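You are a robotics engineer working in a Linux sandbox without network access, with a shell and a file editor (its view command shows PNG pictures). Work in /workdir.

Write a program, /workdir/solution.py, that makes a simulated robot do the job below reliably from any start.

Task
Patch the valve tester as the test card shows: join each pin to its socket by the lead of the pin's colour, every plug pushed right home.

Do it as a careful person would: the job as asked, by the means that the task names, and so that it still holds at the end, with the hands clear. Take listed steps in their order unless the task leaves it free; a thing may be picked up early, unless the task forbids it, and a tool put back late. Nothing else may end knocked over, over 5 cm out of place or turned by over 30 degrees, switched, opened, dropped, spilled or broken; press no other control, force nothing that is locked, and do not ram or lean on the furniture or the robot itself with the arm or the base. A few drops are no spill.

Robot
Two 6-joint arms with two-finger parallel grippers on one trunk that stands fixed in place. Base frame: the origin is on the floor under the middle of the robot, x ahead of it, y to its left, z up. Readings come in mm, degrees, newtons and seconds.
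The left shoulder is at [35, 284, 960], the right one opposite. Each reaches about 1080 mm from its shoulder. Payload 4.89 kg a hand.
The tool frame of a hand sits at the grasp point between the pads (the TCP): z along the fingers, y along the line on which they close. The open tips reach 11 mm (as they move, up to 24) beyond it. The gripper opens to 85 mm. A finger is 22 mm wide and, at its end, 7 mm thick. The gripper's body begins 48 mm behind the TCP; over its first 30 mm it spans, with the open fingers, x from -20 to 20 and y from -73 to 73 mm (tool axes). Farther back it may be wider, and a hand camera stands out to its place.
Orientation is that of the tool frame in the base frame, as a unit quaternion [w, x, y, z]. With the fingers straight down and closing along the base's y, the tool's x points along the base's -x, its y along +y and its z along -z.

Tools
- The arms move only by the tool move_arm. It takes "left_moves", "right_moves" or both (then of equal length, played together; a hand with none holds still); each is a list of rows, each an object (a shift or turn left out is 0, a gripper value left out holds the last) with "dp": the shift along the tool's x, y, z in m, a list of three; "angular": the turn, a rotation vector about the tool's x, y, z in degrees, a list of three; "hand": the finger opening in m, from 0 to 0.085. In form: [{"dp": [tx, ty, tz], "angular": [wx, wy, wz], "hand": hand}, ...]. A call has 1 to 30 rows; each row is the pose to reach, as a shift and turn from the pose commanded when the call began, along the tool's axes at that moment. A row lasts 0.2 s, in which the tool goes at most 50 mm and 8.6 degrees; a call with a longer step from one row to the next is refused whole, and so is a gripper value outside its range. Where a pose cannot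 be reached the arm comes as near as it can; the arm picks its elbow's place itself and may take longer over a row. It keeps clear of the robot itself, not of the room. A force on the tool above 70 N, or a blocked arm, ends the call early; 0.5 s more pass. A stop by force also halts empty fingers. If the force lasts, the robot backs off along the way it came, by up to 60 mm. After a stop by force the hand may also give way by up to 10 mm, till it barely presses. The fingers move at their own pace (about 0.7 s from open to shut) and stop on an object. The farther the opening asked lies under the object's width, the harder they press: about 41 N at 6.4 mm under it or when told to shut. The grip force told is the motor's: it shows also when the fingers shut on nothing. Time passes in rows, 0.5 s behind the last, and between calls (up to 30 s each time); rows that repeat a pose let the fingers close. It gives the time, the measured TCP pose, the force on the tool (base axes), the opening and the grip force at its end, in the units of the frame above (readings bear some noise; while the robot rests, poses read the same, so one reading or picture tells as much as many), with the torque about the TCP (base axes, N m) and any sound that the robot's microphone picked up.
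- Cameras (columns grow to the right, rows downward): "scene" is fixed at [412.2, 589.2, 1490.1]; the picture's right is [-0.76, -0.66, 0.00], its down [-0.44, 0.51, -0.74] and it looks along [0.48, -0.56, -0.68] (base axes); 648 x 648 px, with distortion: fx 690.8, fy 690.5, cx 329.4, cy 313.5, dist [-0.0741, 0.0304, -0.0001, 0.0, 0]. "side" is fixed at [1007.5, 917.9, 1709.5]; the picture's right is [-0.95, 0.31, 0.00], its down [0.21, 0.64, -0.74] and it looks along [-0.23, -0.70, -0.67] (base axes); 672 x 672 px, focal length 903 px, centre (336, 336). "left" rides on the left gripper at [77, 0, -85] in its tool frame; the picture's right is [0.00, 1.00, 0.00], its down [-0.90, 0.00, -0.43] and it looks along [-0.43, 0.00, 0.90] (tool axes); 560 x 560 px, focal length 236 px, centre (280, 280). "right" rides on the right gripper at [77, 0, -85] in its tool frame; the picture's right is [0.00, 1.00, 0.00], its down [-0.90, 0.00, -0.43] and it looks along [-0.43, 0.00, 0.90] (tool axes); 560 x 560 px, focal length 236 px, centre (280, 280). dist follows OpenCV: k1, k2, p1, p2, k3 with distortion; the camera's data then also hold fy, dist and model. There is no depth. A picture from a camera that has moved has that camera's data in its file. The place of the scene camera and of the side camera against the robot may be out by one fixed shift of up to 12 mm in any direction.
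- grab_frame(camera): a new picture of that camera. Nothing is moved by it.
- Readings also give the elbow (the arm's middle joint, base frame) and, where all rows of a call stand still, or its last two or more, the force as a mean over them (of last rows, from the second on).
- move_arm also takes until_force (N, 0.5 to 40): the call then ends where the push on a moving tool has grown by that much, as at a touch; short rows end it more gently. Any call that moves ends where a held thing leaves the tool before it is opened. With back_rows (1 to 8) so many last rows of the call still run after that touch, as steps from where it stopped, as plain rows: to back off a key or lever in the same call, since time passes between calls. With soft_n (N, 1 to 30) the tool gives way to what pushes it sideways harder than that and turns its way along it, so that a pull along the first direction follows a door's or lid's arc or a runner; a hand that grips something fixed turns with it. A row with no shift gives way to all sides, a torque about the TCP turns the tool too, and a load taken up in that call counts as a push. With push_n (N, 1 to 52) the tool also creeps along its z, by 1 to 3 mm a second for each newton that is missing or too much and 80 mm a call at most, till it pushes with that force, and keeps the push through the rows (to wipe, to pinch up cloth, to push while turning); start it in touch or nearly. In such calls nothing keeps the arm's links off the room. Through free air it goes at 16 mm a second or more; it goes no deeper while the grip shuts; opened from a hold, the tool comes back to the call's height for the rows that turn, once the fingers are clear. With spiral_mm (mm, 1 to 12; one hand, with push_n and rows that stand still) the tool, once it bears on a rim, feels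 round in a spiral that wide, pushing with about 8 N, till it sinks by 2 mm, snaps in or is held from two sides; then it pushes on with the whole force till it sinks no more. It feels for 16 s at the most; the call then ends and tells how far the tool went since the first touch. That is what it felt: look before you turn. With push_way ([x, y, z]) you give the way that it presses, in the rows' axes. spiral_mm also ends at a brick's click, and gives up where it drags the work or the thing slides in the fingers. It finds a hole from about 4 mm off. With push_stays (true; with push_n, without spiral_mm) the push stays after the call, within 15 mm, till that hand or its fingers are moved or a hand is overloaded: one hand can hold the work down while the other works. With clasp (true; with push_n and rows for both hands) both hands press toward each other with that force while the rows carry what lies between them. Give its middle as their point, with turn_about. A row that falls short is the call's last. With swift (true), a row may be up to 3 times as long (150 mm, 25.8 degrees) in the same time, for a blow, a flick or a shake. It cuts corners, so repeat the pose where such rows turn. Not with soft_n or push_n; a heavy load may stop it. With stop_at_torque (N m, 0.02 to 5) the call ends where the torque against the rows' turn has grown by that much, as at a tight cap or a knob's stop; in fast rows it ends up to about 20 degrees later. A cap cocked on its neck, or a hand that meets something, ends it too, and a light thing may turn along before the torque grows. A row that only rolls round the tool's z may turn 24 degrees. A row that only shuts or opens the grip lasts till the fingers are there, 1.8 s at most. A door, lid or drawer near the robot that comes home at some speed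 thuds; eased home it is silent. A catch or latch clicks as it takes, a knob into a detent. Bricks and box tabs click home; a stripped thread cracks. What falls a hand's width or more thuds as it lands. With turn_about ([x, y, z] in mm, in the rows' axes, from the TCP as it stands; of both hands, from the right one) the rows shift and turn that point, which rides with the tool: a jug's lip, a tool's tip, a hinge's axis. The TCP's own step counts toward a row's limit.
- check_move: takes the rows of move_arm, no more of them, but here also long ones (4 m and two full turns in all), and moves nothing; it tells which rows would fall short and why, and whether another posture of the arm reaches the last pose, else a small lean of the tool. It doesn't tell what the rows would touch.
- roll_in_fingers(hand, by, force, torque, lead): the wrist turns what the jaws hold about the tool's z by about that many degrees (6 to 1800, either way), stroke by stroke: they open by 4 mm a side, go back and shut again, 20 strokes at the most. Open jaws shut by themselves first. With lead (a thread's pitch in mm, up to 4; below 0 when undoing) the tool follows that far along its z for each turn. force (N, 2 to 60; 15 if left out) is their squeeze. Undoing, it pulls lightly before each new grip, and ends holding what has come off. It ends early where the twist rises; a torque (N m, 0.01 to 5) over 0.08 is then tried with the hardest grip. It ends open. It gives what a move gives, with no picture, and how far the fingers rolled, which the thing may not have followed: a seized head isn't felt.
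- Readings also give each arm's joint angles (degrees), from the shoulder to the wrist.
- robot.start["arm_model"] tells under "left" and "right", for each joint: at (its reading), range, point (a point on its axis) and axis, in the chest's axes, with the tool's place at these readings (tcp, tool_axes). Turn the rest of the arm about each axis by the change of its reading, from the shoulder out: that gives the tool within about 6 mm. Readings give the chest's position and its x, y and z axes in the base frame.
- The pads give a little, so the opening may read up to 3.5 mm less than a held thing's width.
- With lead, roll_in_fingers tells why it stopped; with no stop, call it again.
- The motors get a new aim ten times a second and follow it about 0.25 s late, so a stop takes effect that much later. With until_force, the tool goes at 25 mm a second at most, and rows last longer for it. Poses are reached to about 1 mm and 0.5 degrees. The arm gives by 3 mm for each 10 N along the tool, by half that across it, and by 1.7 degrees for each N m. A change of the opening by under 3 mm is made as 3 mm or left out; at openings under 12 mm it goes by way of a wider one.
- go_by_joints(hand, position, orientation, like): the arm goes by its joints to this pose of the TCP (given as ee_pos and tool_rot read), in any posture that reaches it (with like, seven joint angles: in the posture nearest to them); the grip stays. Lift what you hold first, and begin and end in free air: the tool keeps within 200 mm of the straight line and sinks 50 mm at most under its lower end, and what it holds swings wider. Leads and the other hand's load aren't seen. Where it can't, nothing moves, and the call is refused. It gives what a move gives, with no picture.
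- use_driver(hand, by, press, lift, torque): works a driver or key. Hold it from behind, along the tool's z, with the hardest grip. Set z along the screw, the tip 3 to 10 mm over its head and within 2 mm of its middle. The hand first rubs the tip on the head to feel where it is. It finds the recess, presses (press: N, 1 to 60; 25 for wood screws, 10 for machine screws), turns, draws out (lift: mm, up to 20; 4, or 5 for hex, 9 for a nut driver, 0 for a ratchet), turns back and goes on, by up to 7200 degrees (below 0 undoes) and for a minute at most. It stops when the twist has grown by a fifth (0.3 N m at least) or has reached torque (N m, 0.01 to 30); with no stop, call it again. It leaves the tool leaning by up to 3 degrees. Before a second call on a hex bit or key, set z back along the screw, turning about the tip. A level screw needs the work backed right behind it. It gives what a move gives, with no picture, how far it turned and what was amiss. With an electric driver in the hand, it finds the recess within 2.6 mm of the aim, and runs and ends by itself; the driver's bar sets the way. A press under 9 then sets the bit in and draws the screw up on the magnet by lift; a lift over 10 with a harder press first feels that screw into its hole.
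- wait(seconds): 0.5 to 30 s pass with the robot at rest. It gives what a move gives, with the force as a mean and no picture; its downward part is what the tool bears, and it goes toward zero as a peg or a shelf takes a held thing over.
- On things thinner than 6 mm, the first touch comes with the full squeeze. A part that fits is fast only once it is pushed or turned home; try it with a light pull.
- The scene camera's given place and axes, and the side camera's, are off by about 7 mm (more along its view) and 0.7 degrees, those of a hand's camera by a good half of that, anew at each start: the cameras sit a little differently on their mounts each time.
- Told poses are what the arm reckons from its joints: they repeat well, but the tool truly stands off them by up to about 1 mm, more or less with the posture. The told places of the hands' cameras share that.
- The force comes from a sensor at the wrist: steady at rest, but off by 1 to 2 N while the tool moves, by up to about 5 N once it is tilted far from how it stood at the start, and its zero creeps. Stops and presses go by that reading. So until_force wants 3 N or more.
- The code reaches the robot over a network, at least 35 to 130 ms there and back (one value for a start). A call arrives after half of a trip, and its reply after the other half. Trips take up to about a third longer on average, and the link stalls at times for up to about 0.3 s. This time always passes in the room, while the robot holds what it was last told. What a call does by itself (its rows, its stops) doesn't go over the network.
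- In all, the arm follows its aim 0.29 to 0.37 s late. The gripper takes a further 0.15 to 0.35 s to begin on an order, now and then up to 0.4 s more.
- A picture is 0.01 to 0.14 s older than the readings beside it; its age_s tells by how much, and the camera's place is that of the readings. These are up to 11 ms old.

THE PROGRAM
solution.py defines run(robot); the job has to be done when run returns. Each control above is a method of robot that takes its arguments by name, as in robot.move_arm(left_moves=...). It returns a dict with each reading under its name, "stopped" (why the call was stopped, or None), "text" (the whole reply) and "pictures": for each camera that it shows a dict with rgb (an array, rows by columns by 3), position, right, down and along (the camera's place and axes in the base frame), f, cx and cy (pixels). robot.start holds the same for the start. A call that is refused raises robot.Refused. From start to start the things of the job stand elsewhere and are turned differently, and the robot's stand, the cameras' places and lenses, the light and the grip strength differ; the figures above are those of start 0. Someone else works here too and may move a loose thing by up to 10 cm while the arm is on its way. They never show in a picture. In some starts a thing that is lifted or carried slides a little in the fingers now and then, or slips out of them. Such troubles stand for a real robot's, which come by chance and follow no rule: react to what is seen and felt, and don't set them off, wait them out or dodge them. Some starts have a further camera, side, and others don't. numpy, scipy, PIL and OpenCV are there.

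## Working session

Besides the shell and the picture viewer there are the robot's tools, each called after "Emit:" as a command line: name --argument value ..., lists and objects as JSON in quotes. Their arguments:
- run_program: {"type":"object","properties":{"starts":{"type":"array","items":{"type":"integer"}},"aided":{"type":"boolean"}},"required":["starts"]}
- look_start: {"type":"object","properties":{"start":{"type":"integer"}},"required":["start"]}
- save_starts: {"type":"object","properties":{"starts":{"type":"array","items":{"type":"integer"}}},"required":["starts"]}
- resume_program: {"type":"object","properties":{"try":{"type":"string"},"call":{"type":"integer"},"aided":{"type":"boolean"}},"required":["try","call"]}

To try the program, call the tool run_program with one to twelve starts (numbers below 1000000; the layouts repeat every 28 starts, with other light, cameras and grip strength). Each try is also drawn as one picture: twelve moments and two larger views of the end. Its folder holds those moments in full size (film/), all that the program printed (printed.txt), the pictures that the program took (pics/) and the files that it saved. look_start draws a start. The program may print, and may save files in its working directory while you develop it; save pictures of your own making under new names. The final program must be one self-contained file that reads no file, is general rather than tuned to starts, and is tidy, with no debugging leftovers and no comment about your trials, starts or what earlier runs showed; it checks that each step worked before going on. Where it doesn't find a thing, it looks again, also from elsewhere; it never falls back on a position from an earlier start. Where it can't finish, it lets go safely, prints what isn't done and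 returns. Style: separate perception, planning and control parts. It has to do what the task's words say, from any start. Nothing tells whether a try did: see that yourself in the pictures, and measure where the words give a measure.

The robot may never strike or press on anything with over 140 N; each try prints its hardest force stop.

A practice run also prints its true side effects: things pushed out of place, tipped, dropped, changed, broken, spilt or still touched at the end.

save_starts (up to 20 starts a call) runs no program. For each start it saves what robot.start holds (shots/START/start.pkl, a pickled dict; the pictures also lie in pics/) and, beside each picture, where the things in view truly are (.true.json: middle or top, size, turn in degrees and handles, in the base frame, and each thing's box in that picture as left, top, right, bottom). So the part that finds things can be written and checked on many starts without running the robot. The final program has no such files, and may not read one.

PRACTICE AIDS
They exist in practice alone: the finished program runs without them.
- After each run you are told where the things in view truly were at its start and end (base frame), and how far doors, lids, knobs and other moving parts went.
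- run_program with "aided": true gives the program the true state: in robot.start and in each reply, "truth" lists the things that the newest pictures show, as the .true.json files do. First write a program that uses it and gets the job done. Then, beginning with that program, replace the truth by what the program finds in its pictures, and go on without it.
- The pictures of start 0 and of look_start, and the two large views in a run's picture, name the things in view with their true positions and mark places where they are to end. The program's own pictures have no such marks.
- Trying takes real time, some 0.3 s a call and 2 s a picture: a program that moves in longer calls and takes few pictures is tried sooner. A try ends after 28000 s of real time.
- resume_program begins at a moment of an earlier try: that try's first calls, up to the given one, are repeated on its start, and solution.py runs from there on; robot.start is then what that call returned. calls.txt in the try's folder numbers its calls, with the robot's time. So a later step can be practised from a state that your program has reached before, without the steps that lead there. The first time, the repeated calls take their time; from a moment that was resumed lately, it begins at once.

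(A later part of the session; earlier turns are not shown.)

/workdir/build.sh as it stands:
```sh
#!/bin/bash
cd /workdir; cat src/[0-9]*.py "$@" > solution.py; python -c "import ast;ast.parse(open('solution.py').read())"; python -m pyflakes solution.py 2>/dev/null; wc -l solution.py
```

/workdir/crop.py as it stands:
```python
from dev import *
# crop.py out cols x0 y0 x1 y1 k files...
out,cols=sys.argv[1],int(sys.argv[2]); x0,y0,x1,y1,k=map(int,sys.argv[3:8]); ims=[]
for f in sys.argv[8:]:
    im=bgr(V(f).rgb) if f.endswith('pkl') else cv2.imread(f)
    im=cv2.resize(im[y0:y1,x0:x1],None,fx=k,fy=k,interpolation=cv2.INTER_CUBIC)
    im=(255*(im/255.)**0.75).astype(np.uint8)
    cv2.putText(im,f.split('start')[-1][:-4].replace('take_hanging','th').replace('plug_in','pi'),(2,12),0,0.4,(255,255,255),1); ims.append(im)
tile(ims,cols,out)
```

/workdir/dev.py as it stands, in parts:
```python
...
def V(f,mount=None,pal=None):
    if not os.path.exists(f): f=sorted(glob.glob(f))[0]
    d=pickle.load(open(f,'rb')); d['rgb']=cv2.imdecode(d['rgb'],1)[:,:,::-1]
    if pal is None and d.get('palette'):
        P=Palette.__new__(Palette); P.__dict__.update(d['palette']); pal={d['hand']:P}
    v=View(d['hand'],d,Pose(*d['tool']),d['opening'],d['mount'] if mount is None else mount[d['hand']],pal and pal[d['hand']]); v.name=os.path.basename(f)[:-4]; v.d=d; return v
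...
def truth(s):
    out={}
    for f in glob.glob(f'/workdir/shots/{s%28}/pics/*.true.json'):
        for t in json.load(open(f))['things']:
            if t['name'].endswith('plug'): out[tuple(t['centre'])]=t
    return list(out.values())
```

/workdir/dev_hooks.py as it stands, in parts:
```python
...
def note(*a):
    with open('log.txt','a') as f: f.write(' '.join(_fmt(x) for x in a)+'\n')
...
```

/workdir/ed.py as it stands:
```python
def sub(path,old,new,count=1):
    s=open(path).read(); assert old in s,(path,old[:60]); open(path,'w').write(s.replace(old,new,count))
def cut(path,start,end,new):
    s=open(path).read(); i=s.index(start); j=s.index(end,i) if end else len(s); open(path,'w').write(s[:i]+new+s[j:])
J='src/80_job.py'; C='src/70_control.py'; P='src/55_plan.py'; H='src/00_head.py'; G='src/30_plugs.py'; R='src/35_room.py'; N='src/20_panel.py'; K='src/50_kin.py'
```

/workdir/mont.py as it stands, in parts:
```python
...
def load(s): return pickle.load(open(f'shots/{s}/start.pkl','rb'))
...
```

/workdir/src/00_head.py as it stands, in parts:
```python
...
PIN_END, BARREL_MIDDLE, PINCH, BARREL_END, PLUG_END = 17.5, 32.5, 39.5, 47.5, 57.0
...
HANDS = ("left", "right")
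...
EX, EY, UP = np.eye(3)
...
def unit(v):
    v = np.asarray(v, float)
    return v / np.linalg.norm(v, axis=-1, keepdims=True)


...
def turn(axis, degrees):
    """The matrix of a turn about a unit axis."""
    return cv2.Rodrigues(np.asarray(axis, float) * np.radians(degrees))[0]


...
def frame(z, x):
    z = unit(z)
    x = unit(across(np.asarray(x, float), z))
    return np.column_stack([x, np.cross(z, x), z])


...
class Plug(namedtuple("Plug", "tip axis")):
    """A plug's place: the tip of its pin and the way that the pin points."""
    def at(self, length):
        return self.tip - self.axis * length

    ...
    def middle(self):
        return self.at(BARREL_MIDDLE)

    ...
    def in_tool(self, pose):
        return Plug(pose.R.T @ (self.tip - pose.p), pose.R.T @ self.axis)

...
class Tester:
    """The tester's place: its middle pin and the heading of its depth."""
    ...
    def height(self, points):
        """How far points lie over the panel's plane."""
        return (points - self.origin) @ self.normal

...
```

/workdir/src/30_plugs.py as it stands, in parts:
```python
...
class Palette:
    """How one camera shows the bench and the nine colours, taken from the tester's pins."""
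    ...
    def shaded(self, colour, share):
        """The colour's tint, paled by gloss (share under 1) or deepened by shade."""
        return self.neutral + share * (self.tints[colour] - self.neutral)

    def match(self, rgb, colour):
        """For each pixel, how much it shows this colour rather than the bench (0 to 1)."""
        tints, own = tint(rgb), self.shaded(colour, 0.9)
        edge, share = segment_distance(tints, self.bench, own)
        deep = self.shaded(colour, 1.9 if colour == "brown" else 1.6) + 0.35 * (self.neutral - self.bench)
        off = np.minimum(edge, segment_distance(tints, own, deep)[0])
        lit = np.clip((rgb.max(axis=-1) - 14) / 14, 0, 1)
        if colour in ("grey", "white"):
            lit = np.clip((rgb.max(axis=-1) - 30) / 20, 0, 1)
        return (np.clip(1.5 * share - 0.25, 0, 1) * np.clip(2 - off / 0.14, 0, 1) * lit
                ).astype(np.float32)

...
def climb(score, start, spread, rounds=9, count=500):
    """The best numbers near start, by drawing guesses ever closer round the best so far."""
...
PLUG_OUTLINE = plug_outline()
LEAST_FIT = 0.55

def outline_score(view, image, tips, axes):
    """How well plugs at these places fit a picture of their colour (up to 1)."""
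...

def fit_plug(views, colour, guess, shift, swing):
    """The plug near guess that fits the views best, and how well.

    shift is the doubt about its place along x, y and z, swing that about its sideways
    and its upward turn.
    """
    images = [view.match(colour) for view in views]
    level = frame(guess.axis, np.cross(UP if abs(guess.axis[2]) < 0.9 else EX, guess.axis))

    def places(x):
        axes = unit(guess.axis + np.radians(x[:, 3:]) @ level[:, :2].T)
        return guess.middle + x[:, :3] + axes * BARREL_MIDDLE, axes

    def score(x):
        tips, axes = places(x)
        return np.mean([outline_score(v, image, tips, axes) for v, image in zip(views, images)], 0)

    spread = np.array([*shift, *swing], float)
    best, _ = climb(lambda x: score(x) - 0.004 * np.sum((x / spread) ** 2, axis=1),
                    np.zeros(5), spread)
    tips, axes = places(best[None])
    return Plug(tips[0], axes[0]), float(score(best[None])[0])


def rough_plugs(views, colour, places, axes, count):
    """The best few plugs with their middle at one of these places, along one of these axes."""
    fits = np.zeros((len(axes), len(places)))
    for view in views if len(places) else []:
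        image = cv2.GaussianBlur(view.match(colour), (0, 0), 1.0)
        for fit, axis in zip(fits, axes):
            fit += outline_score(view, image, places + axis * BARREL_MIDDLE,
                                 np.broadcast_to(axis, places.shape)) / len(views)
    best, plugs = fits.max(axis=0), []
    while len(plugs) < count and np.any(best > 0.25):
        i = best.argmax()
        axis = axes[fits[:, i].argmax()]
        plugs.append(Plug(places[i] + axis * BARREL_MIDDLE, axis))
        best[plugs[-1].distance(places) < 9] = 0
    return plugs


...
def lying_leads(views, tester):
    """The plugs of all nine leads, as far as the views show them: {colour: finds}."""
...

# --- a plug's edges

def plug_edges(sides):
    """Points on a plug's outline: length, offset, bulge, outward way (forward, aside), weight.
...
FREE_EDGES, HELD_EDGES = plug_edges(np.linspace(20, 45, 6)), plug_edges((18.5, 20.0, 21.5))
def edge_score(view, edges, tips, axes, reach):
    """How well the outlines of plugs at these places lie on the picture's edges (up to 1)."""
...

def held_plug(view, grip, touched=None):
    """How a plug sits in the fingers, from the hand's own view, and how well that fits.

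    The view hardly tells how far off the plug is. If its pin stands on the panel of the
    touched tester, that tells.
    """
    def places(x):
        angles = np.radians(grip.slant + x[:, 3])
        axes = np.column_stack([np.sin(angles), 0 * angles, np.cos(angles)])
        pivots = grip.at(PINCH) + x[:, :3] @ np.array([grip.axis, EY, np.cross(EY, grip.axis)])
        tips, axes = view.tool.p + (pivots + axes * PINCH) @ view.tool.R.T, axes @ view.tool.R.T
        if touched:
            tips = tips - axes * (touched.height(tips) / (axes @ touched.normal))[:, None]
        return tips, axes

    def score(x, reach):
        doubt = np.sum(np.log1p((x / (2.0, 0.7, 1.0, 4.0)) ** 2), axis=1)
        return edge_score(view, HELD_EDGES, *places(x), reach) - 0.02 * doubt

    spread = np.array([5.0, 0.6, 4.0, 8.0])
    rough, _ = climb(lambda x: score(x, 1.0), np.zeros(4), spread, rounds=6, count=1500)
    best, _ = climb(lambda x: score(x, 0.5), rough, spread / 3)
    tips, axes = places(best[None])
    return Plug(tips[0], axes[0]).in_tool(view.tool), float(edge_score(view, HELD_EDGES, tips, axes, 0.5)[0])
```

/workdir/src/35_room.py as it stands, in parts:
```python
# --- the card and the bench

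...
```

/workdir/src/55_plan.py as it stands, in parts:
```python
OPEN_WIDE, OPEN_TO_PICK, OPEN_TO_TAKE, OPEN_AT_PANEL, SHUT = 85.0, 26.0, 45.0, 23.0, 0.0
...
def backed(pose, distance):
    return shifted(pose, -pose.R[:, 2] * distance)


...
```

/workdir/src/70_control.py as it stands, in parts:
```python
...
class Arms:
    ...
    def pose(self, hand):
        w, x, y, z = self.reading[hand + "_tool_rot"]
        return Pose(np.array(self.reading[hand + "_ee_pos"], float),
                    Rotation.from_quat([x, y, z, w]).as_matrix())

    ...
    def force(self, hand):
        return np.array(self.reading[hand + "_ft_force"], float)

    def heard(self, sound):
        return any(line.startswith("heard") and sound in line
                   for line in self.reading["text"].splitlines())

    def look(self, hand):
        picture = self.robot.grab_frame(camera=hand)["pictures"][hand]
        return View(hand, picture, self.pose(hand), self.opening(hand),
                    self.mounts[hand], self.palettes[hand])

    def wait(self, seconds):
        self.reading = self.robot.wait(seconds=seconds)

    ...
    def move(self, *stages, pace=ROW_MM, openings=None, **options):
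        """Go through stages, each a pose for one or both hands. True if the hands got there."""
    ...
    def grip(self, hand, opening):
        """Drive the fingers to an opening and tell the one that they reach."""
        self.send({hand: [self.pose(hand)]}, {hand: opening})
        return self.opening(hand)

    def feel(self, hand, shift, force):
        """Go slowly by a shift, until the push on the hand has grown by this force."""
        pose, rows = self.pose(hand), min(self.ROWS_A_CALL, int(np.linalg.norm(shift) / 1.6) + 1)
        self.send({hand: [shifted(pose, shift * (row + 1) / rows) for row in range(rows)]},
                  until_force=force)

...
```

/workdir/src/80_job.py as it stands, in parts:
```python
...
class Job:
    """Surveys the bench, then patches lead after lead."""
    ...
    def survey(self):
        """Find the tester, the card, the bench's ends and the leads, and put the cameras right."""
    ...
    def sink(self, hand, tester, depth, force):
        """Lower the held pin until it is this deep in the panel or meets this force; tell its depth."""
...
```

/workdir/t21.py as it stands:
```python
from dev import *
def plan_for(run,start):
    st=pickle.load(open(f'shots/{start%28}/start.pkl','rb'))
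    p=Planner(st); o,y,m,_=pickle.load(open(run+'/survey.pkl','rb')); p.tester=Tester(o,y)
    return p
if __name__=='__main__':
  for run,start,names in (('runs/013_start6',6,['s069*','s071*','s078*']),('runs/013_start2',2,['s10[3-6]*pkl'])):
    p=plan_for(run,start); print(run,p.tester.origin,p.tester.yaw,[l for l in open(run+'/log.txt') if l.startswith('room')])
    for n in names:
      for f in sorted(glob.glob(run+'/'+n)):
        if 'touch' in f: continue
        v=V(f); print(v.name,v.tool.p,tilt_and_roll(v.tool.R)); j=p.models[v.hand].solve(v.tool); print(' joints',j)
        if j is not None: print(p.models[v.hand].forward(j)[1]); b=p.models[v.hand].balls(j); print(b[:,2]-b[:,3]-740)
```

```bash
cd /workdir && cat > e8.py <<'E'
def run(robot):
    job=Job(robot); A=job.arms; TAG[0]='_blue'
    T=job.plan.tester=Tester([743.7,-113.3,782.2],2.67); A.mounts={'left':np.array([-0.2,1.9,-4.,0.5,-0.5,-0.1]),'right':np.zeros(6)}
    h='left'; job.grips[h]=Plug(np.array([22.6,-0.2,44.2]),turn(EY,35.58)@UP)
    A.look(h)
    A.grip(h,15); note(A.force(h),A.reading['left_moment']); A.wait(2); A.look(h)
    A.grip(h,SHUT); note(A.force(h),A.reading['left_moment']); A.look(h)
    for f in (24,40):
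        d=job.sink(h,T,PIN_END+25,f); note('PUSH',f,d,A.heard('snap'))
        if A.heard('snap'): break
    A.look(h)
    A.grip(h,23); p=A.pose(h)
    A.move({h:backed(p,60)},pace=5,until_force=6); A.look(h)
    A.move({h:p},pace=5,until_force=6); A.grip(h,SHUT)
    for f in (8,12,16,20,26):
        A.feel(h,T.normal*30,f); note('PULL',f,(A.pose(h).p-p.p)@T.normal,A.heard('pop'))
        if not A.reading['stopped']: break
    A.look(h)
E
./build.sh dev_hooks.py e8.py
```

```text
1776 solution.py
```

Emit:
resume_program --try "013_start8" --call 85 --aided true

```text
start 8: the program ran to its end; ended at 179 s after 16 calls; force stops 0; side effects: vt blue lead a is still touched; vt blue lead b is still touched; picture: runs/014_start8/film.png
truly, at the start (base frame, mm): brown test lead middle [634.0, 149.0, 743.0]; brown test plug middle [631.0, 62.0, 746.0], turned 9.0 degrees; brown test plug middle [664.0, 67.0, 746.0], turned 9.0 degrees; red test lead middle [815.0, -432.0, 743.0]; red test plug middle [798.0, -347.0, 746.0], turned 0.0 degrees; red test plug middle [832.0, -347.0, 746.0], turned 0.0 degrees; orange test lead middle [886.0, 199.0, 743.0]; orange test plug middle [868.0, 113.0, 746.0], turned 0.0 degrees; orange test plug middle [902.0, 113.0, 746.0], turned 0.0 degrees; yellow test lead middle [633.0, -351.0, 743.0]; yellow test plug middle [636.0, -264.0, 746.0], turned -13.0 degrees; yellow test plug middle [669.0, -272.0, 746.0], turned -13.0 degrees; green test lead middle [758.0, 240.0, 743.0]; green test plug middle [726.0, 159.0, 746.0], turned -10.0 degrees; green test plug middle [760.0, 153.0, 746.0], turned -10.0 degrees; blue test lead middle [892.0, -435.0, 743.0]
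truly, at the end (base frame, mm): brown test lead middle [634.0, 149.0, 743.0]; brown test plug middle [631.0, 62.0, 746.0], turned 9.0 degrees; brown test plug middle [664.0, 67.0, 746.0], turned 9.0 degrees; red test lead middle [815.0, -432.0, 743.0]; red test plug middle [798.0, -347.0, 746.0], turned 0.0 degrees; red test plug middle [832.0, -347.0, 746.0], turned 0.0 degrees; orange test lead middle [886.0, 199.0, 743.0]; orange test plug middle [868.0, 113.0, 746.0], turned 0.0 degrees; orange test plug middle [902.0, 113.0, 746.0], turned 0.0 degrees; yellow test lead middle [633.0, -351.0, 743.0]; yellow test plug middle [636.0, -264.0, 746.0], turned -13.0 degrees; yellow test plug middle [669.0, -272.0, 746.0], turned -13.0 degrees; green test lead middle [758.0, 240.0, 743.0]; green test plug middle [726.0, 159.0, 746.0], turned -10.0 degrees; green test plug middle [760.0, 153.0, 746.0], turned -10.0 degrees; blue test lead middle [729.0, -203.0, 923.0]
```

```bash
cd /workdir && cut -c1-150 runs/014_start8/log.txt; python crop.py v/a.png 3 200 220 360 380 3 runs/014_start8/s00*.pkl
```

```text
   [1] snap s001_left_run_blue
   [2] run t=154.3 real=159 n=1  L [ 780.2 -140.   837.8] e=1.3/1.0 F=[-0.6  0.5 -0.5] o=15.1  
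[-0.6  0.5 -0.5] [-0.01, -0.13, -0.04]
   [4] snap s002_left_run_blue
   [5] run t=158.3 real=164 n=1  L [ 779.4 -139.8  837.9] e=0.8/0.1 F=[-0.3  0.8 -0.1] o=11.6  
[-0.3  0.8 -0.1] [0.03, -0.13, -0.02]
   [6] snap s003_left_run_blue
   [7] sink t=162.1 real=172 n=22 {'until_force': 24} L [ 782.9 -139.1  828.6] e=24.0/0.3 F=[-3.5  2.2  3.7] o=11.6 STOP stopped in row 16 (left hand)
PUSH 24 18.46 True
   [8] snap s004_left_run_blue
   [9] run t=164.2 real=175 n=1  L [ 782.8 -139.   828.6] e=0.1/0.2 F=[-0.5  0.5  0.2] o=23.2  
   [10] run t=168.1 real=179 n=16 {'until_force': 6} L [ 746.4 -114.2  867.1] e=2.2/0.6 F=[-0.6  0.3 -0.9] o=23.2  
   [11] snap s005_left_run_blue
   [12] run t=171.9 real=183 n=15 {'until_force': 6} L [ 782.6 -138.8  828.6] e=0.3/0.2 F=[-0.8  0.5 -0.4] o=23.2  
   [13] run t=173.2 real=185 n=1  L [ 782.6 -138.8  828.7] e=0.1/0.0 F=[-1.1  0.1 -0.3] o=11.6  
   [14] run t=174.8 real=188 n=19 {'until_force': 8} L [ 782.3 -139.   829.9] e=28.8/0.0 F=[-2.4  0.8  1.4] o=11.6 STOP stopped in row 5 (left hand): 
PULL 8 1.39 False
   [15] run t=179.3 real=197 n=19 {'until_force': 12} L [ 772.7 -139.   857.5] e=1.0/0.0 F=[-0.8  0.4 -0.9] o=11.6  [heard: pop]
PULL 12 30.61 True
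   [16] snap s006_left_run_blue
```

View /workdir/v/a.png

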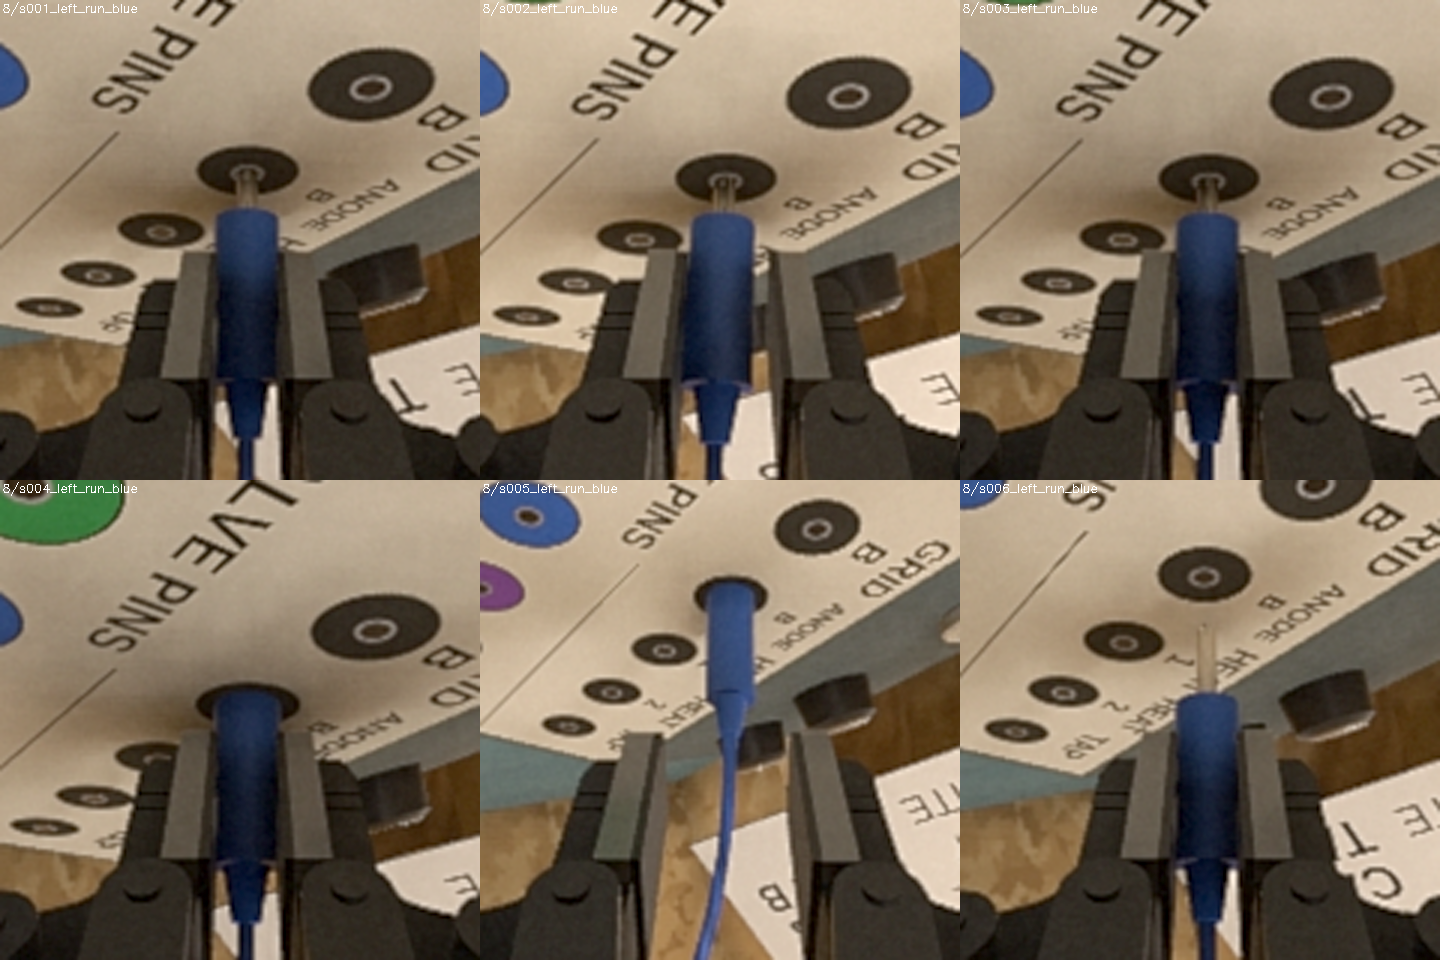

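```bash
cd /workdir && cp -r src src_old13 && cat > p1.py <<'E'
from ed import *
s=open(G).read()
# move the edge part before fit_plug
i=s.index("# --- a plug's edges"); j=s.index("def held_plug")
edges=s[i:j].replace("# --- a plug's edges\n\n","")
s=s[:i].rstrip()+"\n\n\n"+s[j:]
s=s.replace("def fit_plug(",edges+"def fit_plug(",1)
open(G,'w').write(s)
sub(G,'self.shaded(colour, 1.9 if colour == "brown" else 1.6)','self.shaded(colour, 1.9)')
sub(G,"LEAST_FIT = 0.55","LEAST_FIT = 0.53")
cut(G,"def fit_plug(","def rough_plugs",'''def fit_plug(views, colour, guess, shift, swing):
    """The plug near guess that best fits its colour and the edges in the views, and how well.

    shift is the doubt about its place along x, y and z, swing that about its sideways
    and its upward turn.
    """
    level = frame(guess.axis, np.cross(UP if abs(guess.axis[2]) < 0.9 else EX, guess.axis))
    spread = np.array([*shift, *swing], float)

    def places(x):
        axes = unit(guess.axis + np.radians(x[:, 3:]) @ level[:, :2].T)
        return guess.middle + x[:, :3] + axes * BARREL_MIDDLE, axes

    def by_colour(x):
        return np.mean([outline_score(view, view.match(colour), *places(x)) for view in views], 0)

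    def by_edges(x):
        return np.mean([edge_score(view, FREE_EDGES, *places(x),
                                   0.8 * np.linalg.norm(guess.middle - view.position) / view.f)
                        for view in views], 0)

    def doubt(x):
        return np.sum((x / spread) ** 2, axis=1)

    rough, _ = climb(lambda x: by_colour(x) - 0.004 * doubt(x), np.zeros(5), spread, rounds=6)
    best, _ = climb(lambda x: by_edges(x) + 0.2 * by_colour(x) - 0.002 * doubt(x - rough),
                    rough, 0.6 * spread, rounds=7, count=400)
    tips, axes = places(best[None])
    return Plug(tips[0], axes[0]), float(by_colour(best[None])[0] + by_edges(best[None])[0]) / 2


''')
cut(G,"def held_plug(","# --- the card and the bench",'''def held_plug(view, grip, touched=None):
    """How a plug sits in the fingers, from the hand's own view, and how well that fits.

    The view tells neither the plug's slant nor how far off it is, so the plug is taken to
    have slid along itself. If its pin stands on the panel of the touched tester, a shift
    across shows too; most of a large one comes from a turn about the pinch.
    """
    ways = np.array([grip.axis, EY, np.cross(EY, grip.axis)])

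    def places(x):
        pivot = (x[:, 2] - np.clip(x[:, 2], -1.2, 1.2)) / (PINCH - PIN_END)
        angles = np.radians(grip.slant) + pivot
        axes = np.column_stack([np.sin(angles), 0 * angles, np.cos(angles)])
        tips = grip.at(PIN_END) + x @ ways + axes * PIN_END
        tips, axes = view.tool.p + tips @ view.tool.R.T, axes @ view.tool.R.T
        if touched:
            tips = tips - axes * (touched.height(tips) / (axes @ touched.normal))[:, None]
        return tips, axes

    spread = np.array([0.01, 0.6, 3.5] if touched else [5.0, 0.6, 0.01])

    def score(x, reach):
        doubt = np.sum(np.log1p((x / (2.0, 0.7, 1.5)) ** 2), axis=1)
        return edge_score(view, HELD_EDGES, *places(x), reach) - 0.02 * doubt

    rough, _ = climb(lambda x: score(x, 1.0), np.zeros(3), spread, rounds=4)
    best, _ = climb(lambda x: score(x, 0.5), rough, spread / 4, rounds=5)
    tips, axes = places(best[None])
    fit = float(edge_score(view, HELD_EDGES, tips, axes, 0.5)[0])
    return Plug(tips[0], axes[0]).in_tool(view.tool), fit


''')
E
python p1.py && cat > t24.py <<'E'
from t21 import *
for s in map(int,sys.argv[1:]):
    run=f'runs/013_start{s}'; p=plan_for(run,s); o,y,m,pal=pickle.load(open(run+'/survey.pkl','rb'))
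    pals={}
    for h in pal: pals[h]=Palette.__new__(Palette); pals[h].__dict__.update(pal[h])
    vs=[V(run+f'/s{n:03d}_*',m,pals) for n in (8,9,15,16)] if len(glob.glob(run+'/s016_right_views*')) and not glob.glob(run+'/s017*views*') else [V(run+f'/s{n:03d}_*',m,pals) for n in (8,9,16,17)]
    t=time.time(); L=lying_leads(vs,p.tester); T=truth(s); errs=[]
    for c,fs in L.items():
        for f in fs:
            tt=[np.linalg.norm(f.plug.middle[:2]-np.array(x['centre'][:2])-f.plug.axis[:2]*-4) for x in T if x['name'].startswith(c)]
            if tt: errs.append(min(tt))
    print(s,len(L),'%.0fs'%(time.time()-t),' '.join('%s %.2f %.2f'%(c[:3],fs[0].fit,fs[1].fit) for c,fs in L.items()),np.array(errs))
E
(python t24.py 2 4 5 6 > v/o1.txt &  python t24.py 8 10 19 25 > v/o2.txt; wait); cat v/o1.txt v/o2.txt; cat t9.py; python - <<'E'
import json,glob
print(json.load(open(glob.glob('/workdir/shots/6/pics/*scene.true.json')[0]))['things'][1])
E
```

```text
from dev import *
def note(*a): pass
for s in map(int,sys.argv[1:]):
    run=f'runs/005_start{s}'; T,m=calib(run)
    pal={h:Palette([V(f,m) for f in sorted(glob.glob(run+f'/s0*_{h}_run.pkl'))[-4:]],T) for h in HANDS}
    vs=[V(f,m,pal) for f in sorted(glob.glob(run+'/*leads.pkl'))]; cv=[V(f,m,pal) for f in sorted(glob.glob(run+'/*card.pkl'))]
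    P=Planner(pickle.load(open(f'shots/{s}/start.pkl','rb'))); P.tester=T; P.card,_=find_card(cv,T); P.front,P.wall=bench_ends(vs,T)
    finds=lying_leads(vs,T); leads={c:[f.plug for f in p] for c,p in finds.items()}
    cov=set().union(*[covered_leads(v,leads,T.bench) for v in vs]); tg={c:SOCKET_ROW.index(CARD[c]) for c in PIN_ROW}
    order=patching_order(tg,cov); print(s,len(leads),cov,order,P.station())
    for h in HANDS:
      for g in (BEST_GRIP,slanted_grip(70),slanted_grip(100)):
        t=time.time(); H=P.holding(h,g); ax=g.in_base(H).axis; print('  hold',h,H.p,*tilt_and_roll(H.R),'exit',np.degrees(np.arctan2(-ax[1],-ax[0])).round()%360,ax[2].round(2),[round(P.margin({h:H,OTHER[h]:w},{h:12,OTHER[h]:45})) for w in P.watching(OTHER[h],P.station())+[P.upright_taking(OTHER[h],P.station())]],'%.1f'%(time.time()-t))
    for c in order:
        up,lo=(1,tg[c]),(0,PIN_ROW.index(c))
        print(f'  {c:7s}',[[(h[0],'%.1f/%d %.1f/%d'%(*P.plugging_way(h,g,up),*P.plugging_way(OTHER[h],g,lo))) for h in HANDS] for g in (slanted_grip(35),slanted_grip(39),slanted_grip(45))])
        P.patched.append((up,lo))
{'name': 'brown test plug', 'centre': [675.0, 74.0, 746.0], 'size': [12.0, 12.0, 57.0], 'yaw': 5.0, 'tilt': 90, 'foot_top_z': [738.0, 754.0], 'box': [365, 457, 382, 493]}Traceback (most recent call last):
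  File "/workdir/p1.py", line 43, in <module>
    cut(G,"def held_plug(","# --- the card and the bench",'''def held_plug(view, grip, touched=None):
    ~~~^^^^^^^^^^^^^^^^^^^^^^^^^^^^^^^^^^^^^^^^^^^^^^^^^^^^^^^^^^^^^^^^^^^^^^^^^^^^^^^^^^^^^^^^^^^^^^
        """How a plug sits in the fingers, from the hand's own view, and how well that fits.
        ^^^^^^^^^^^^^^^^^^^^^^^^^^^^^^^^^^^^^^^^^^^^^^^^^^^^^^^^^^^^^^^^^^^^^^^^^^^^^^^^^^^^
    ...<29 lines>...
    
    
    ''')
    ^^^^
  File "/workdir/ed.py", line 4, in cut
    s=open(path).read(); i=s.index(start); j=s.index(end,i) if end else len(s); open(path,'w').write(s[:i]+new+s[j:])
                                             ~~~~~~~^^^^^^^
ValueError: substring not found
python3.13: can't open file '/workdir/t24.py': [Errno 2] No such file or directory
python3.13: can't open file '/workdir/t24.py': [Errno 2] No such file or directory
```

```bash
cd /workdir && cp src_old13/30_plugs.py src/ && sed -i 's|cut(G,"def held_plug(","# --- the card and the bench",|cut(G,"def held_plug(",None,|' p1.py && python p1.py && cat > t24.py <<'E'
from t21 import *
def pals_of(run):
    o,y,m,pal=pickle.load(open(run+'/survey.pkl','rb')); pals={}
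    for h in pal: pals[h]=Palette.__new__(Palette); pals[h].__dict__.update(pal[h])
    return m,pals
if __name__=='__main__':
  for s in map(int,sys.argv[1:]):
    run=f'runs/013_start{s}'; p=plan_for(run,s); m,pals=pals_of(run)
    vs=[V(f,m,pals) for h in HANDS for f in sorted(glob.glob(run+f'/s*{h}_views_from.pkl'))[-2:]]
    t=time.time(); L=lying_leads(vs,p.tester); T=truth(s); errs=[]
    for c,fs in L.items():
        for f in fs:
            tt=[np.linalg.norm(f.plug.at(28.5)[:2]-np.array(x['centre'][:2])) for x in T if x['name'].startswith(c)]
            if tt: errs.append(min(tt))
    print(s,len(L),'%.0fs'%(time.time()-t),' '.join('%s %.2f %.2f'%(c[:3],fs[0].fit,fs[1].fit) for c,fs in L.items()),np.array(errs))
E
(python t24.py 2 4 5 6 > v/o1.txt &  python t24.py 8 10 19 25 > v/o2.txt; wait); cat v/o1.txt v/o2.txt; cat t20.py | head -30
```

```text
2 9 11s red 0.80 0.79 yel 0.79 0.78 gre 0.78 0.77 blu 0.75 0.74 pur 0.67 0.63 gre 0.83 0.81 whi 0.80 0.84 bro 0.78 0.79 ora 0.77 0.76 [0.9 0.9 1.2 1.  0.7 0.9 0.9 1.2 0.9 1. ]
4 9 11s red 0.79 0.79 yel 0.82 0.81 gre 0.72 0.70 blu 0.77 0.76 pur 0.69 0.67 gre 0.77 0.74 whi 0.85 0.70 bro 0.78 0.76 ora 0.75 0.79 [0.4 0.6 2.  1.2 1.2 1.7 2.3 1.7 1.1 0.6]
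5 9 11s red 0.76 0.74 yel 0.73 0.72 gre 0.78 0.71 blu 0.67 0.67 pur 0.74 0.72 gre 0.77 0.60 whi 0.88 0.86 bro 0.79 0.76 ora 0.78 0.80 [1.  0.1 1.3 1.1 0.2 0.4 0.4 0.4 0.8 0.2]
6 9 11s red 0.81 0.80 yel 0.80 0.79 gre 0.81 0.73 blu 0.80 0.77 pur 0.73 0.71 gre 0.73 0.71 whi 0.89 0.81 bro 0.79 0.77 ora 0.82 0.78 [1.6 1.7 1.1 0.6 1.  0.7 0.9 0.4 0.9 0.4]
8 9 12s red 0.79 0.77 yel 0.80 0.79 gre 0.72 0.72 blu 0.76 0.75 pur 0.70 0.69 gre 0.83 0.81 whi 0.77 0.74 bro 0.76 0.73 ora 0.74 0.75 [0.4 0.9 0.8 0.6 0.9 0.4 0.4 0.9 0.5 0.6]
10 9 11s red 0.78 0.76 yel 0.78 0.76 gre 0.77 0.76 blu 0.73 0.71 pur 0.75 0.70 gre 0.72 0.82 whi 0.82 0.90 bro 0.78 0.77 ora 0.77 0.80 [1.6 0.3 0.5 0.3 0.7 0.7 0.6 0.8 0.6 0.3]
19 9 11s red 0.83 0.80 yel 0.77 0.75 gre 0.78 0.66 blu 0.79 0.76 pur 0.72 0.71 gre 0.76 0.69 whi 0.81 0.77 bro 0.81 0.78 ora 0.77 0.74 [2.2 1.8 2.  1.6 1.  1.5 0.8 1.7 0.8 0.6]
25 9 12s red 0.80 0.79 yel 0.79 0.78 gre 0.75 0.73 blu 0.75 0.72 pur 0.71 0.68 gre 0.83 0.66 whi 0.80 0.79 bro 0.75 0.77 ora 0.77 0.74 [0.7 0.2 0.5 0.2 1.3 1.1 1.3 1.8 1.1 1.2]
from t19 import *
rows=[]
for S in sys.argv[1:]:
    L=open(S+'/log.txt').read()
    for c in cases(S):
        if not c['hole'] : continue
        v=V(f"{S}/{c['name']}.pkl"); g=c['grip']
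        i=L.index('snap '+c['name']); pre=L[:i]
        m=list(re.finditer(r'grip %s Plug\(mid \[([^\]]*)\] ax \[([^\]]*)\]'%v.hand,pre))[-1]
        retry='SETBACK' in pre[m.start():]
        mid,ax=(np.array([float(x) for x in m.group(k).split()]) for k in (1,2)); ax=unit(ax); n=Plug(mid+ax*BARREL_MIDDLE,ax)
        front=g.at(PIN_END); side=np.cross(EY,g.axis); tip=g.tip-side*c['hole'][0]; true=Plug(tip,unit(tip-front))
        d=front-n.at(PIN_END); perp=d@np.cross(EY,n.axis); along=d@n.axis
        rows.append((true.slant-n.slant,perp,along,g.slant-n.slant,len(c['dabs']),retry,c['mark'][0],v.hand=='left'))
        print(S[-7:],c['name'][:6],c['name'].split('_')[-1],c['mark'][0],'noted %.0f est %.0f true %.1f perp %.1f along %.1f dabs %d y %.1f'%(n.slant,g.slant,true.slant,perp,along,len(c['dabs']),c['hole'][1]),'retry' if retry else '',c['push'])
r=np.array(rows); r=r[r[:,5]==0]
for cols in ([1],[1,2],[1,2,3],[1,2,6,7]):
    A=np.column_stack([r[:,cols],np.ones(len(r))]); w=np.linalg.lstsq(A,r[:,0],rcond=None)[0]; print(cols,np.round(w*100)/100,'%.2f'%np.std(r[:,0]-A@w),w)
print(np.std(r[:,0]),np.std(r[:,0]-r[:,3]))
```

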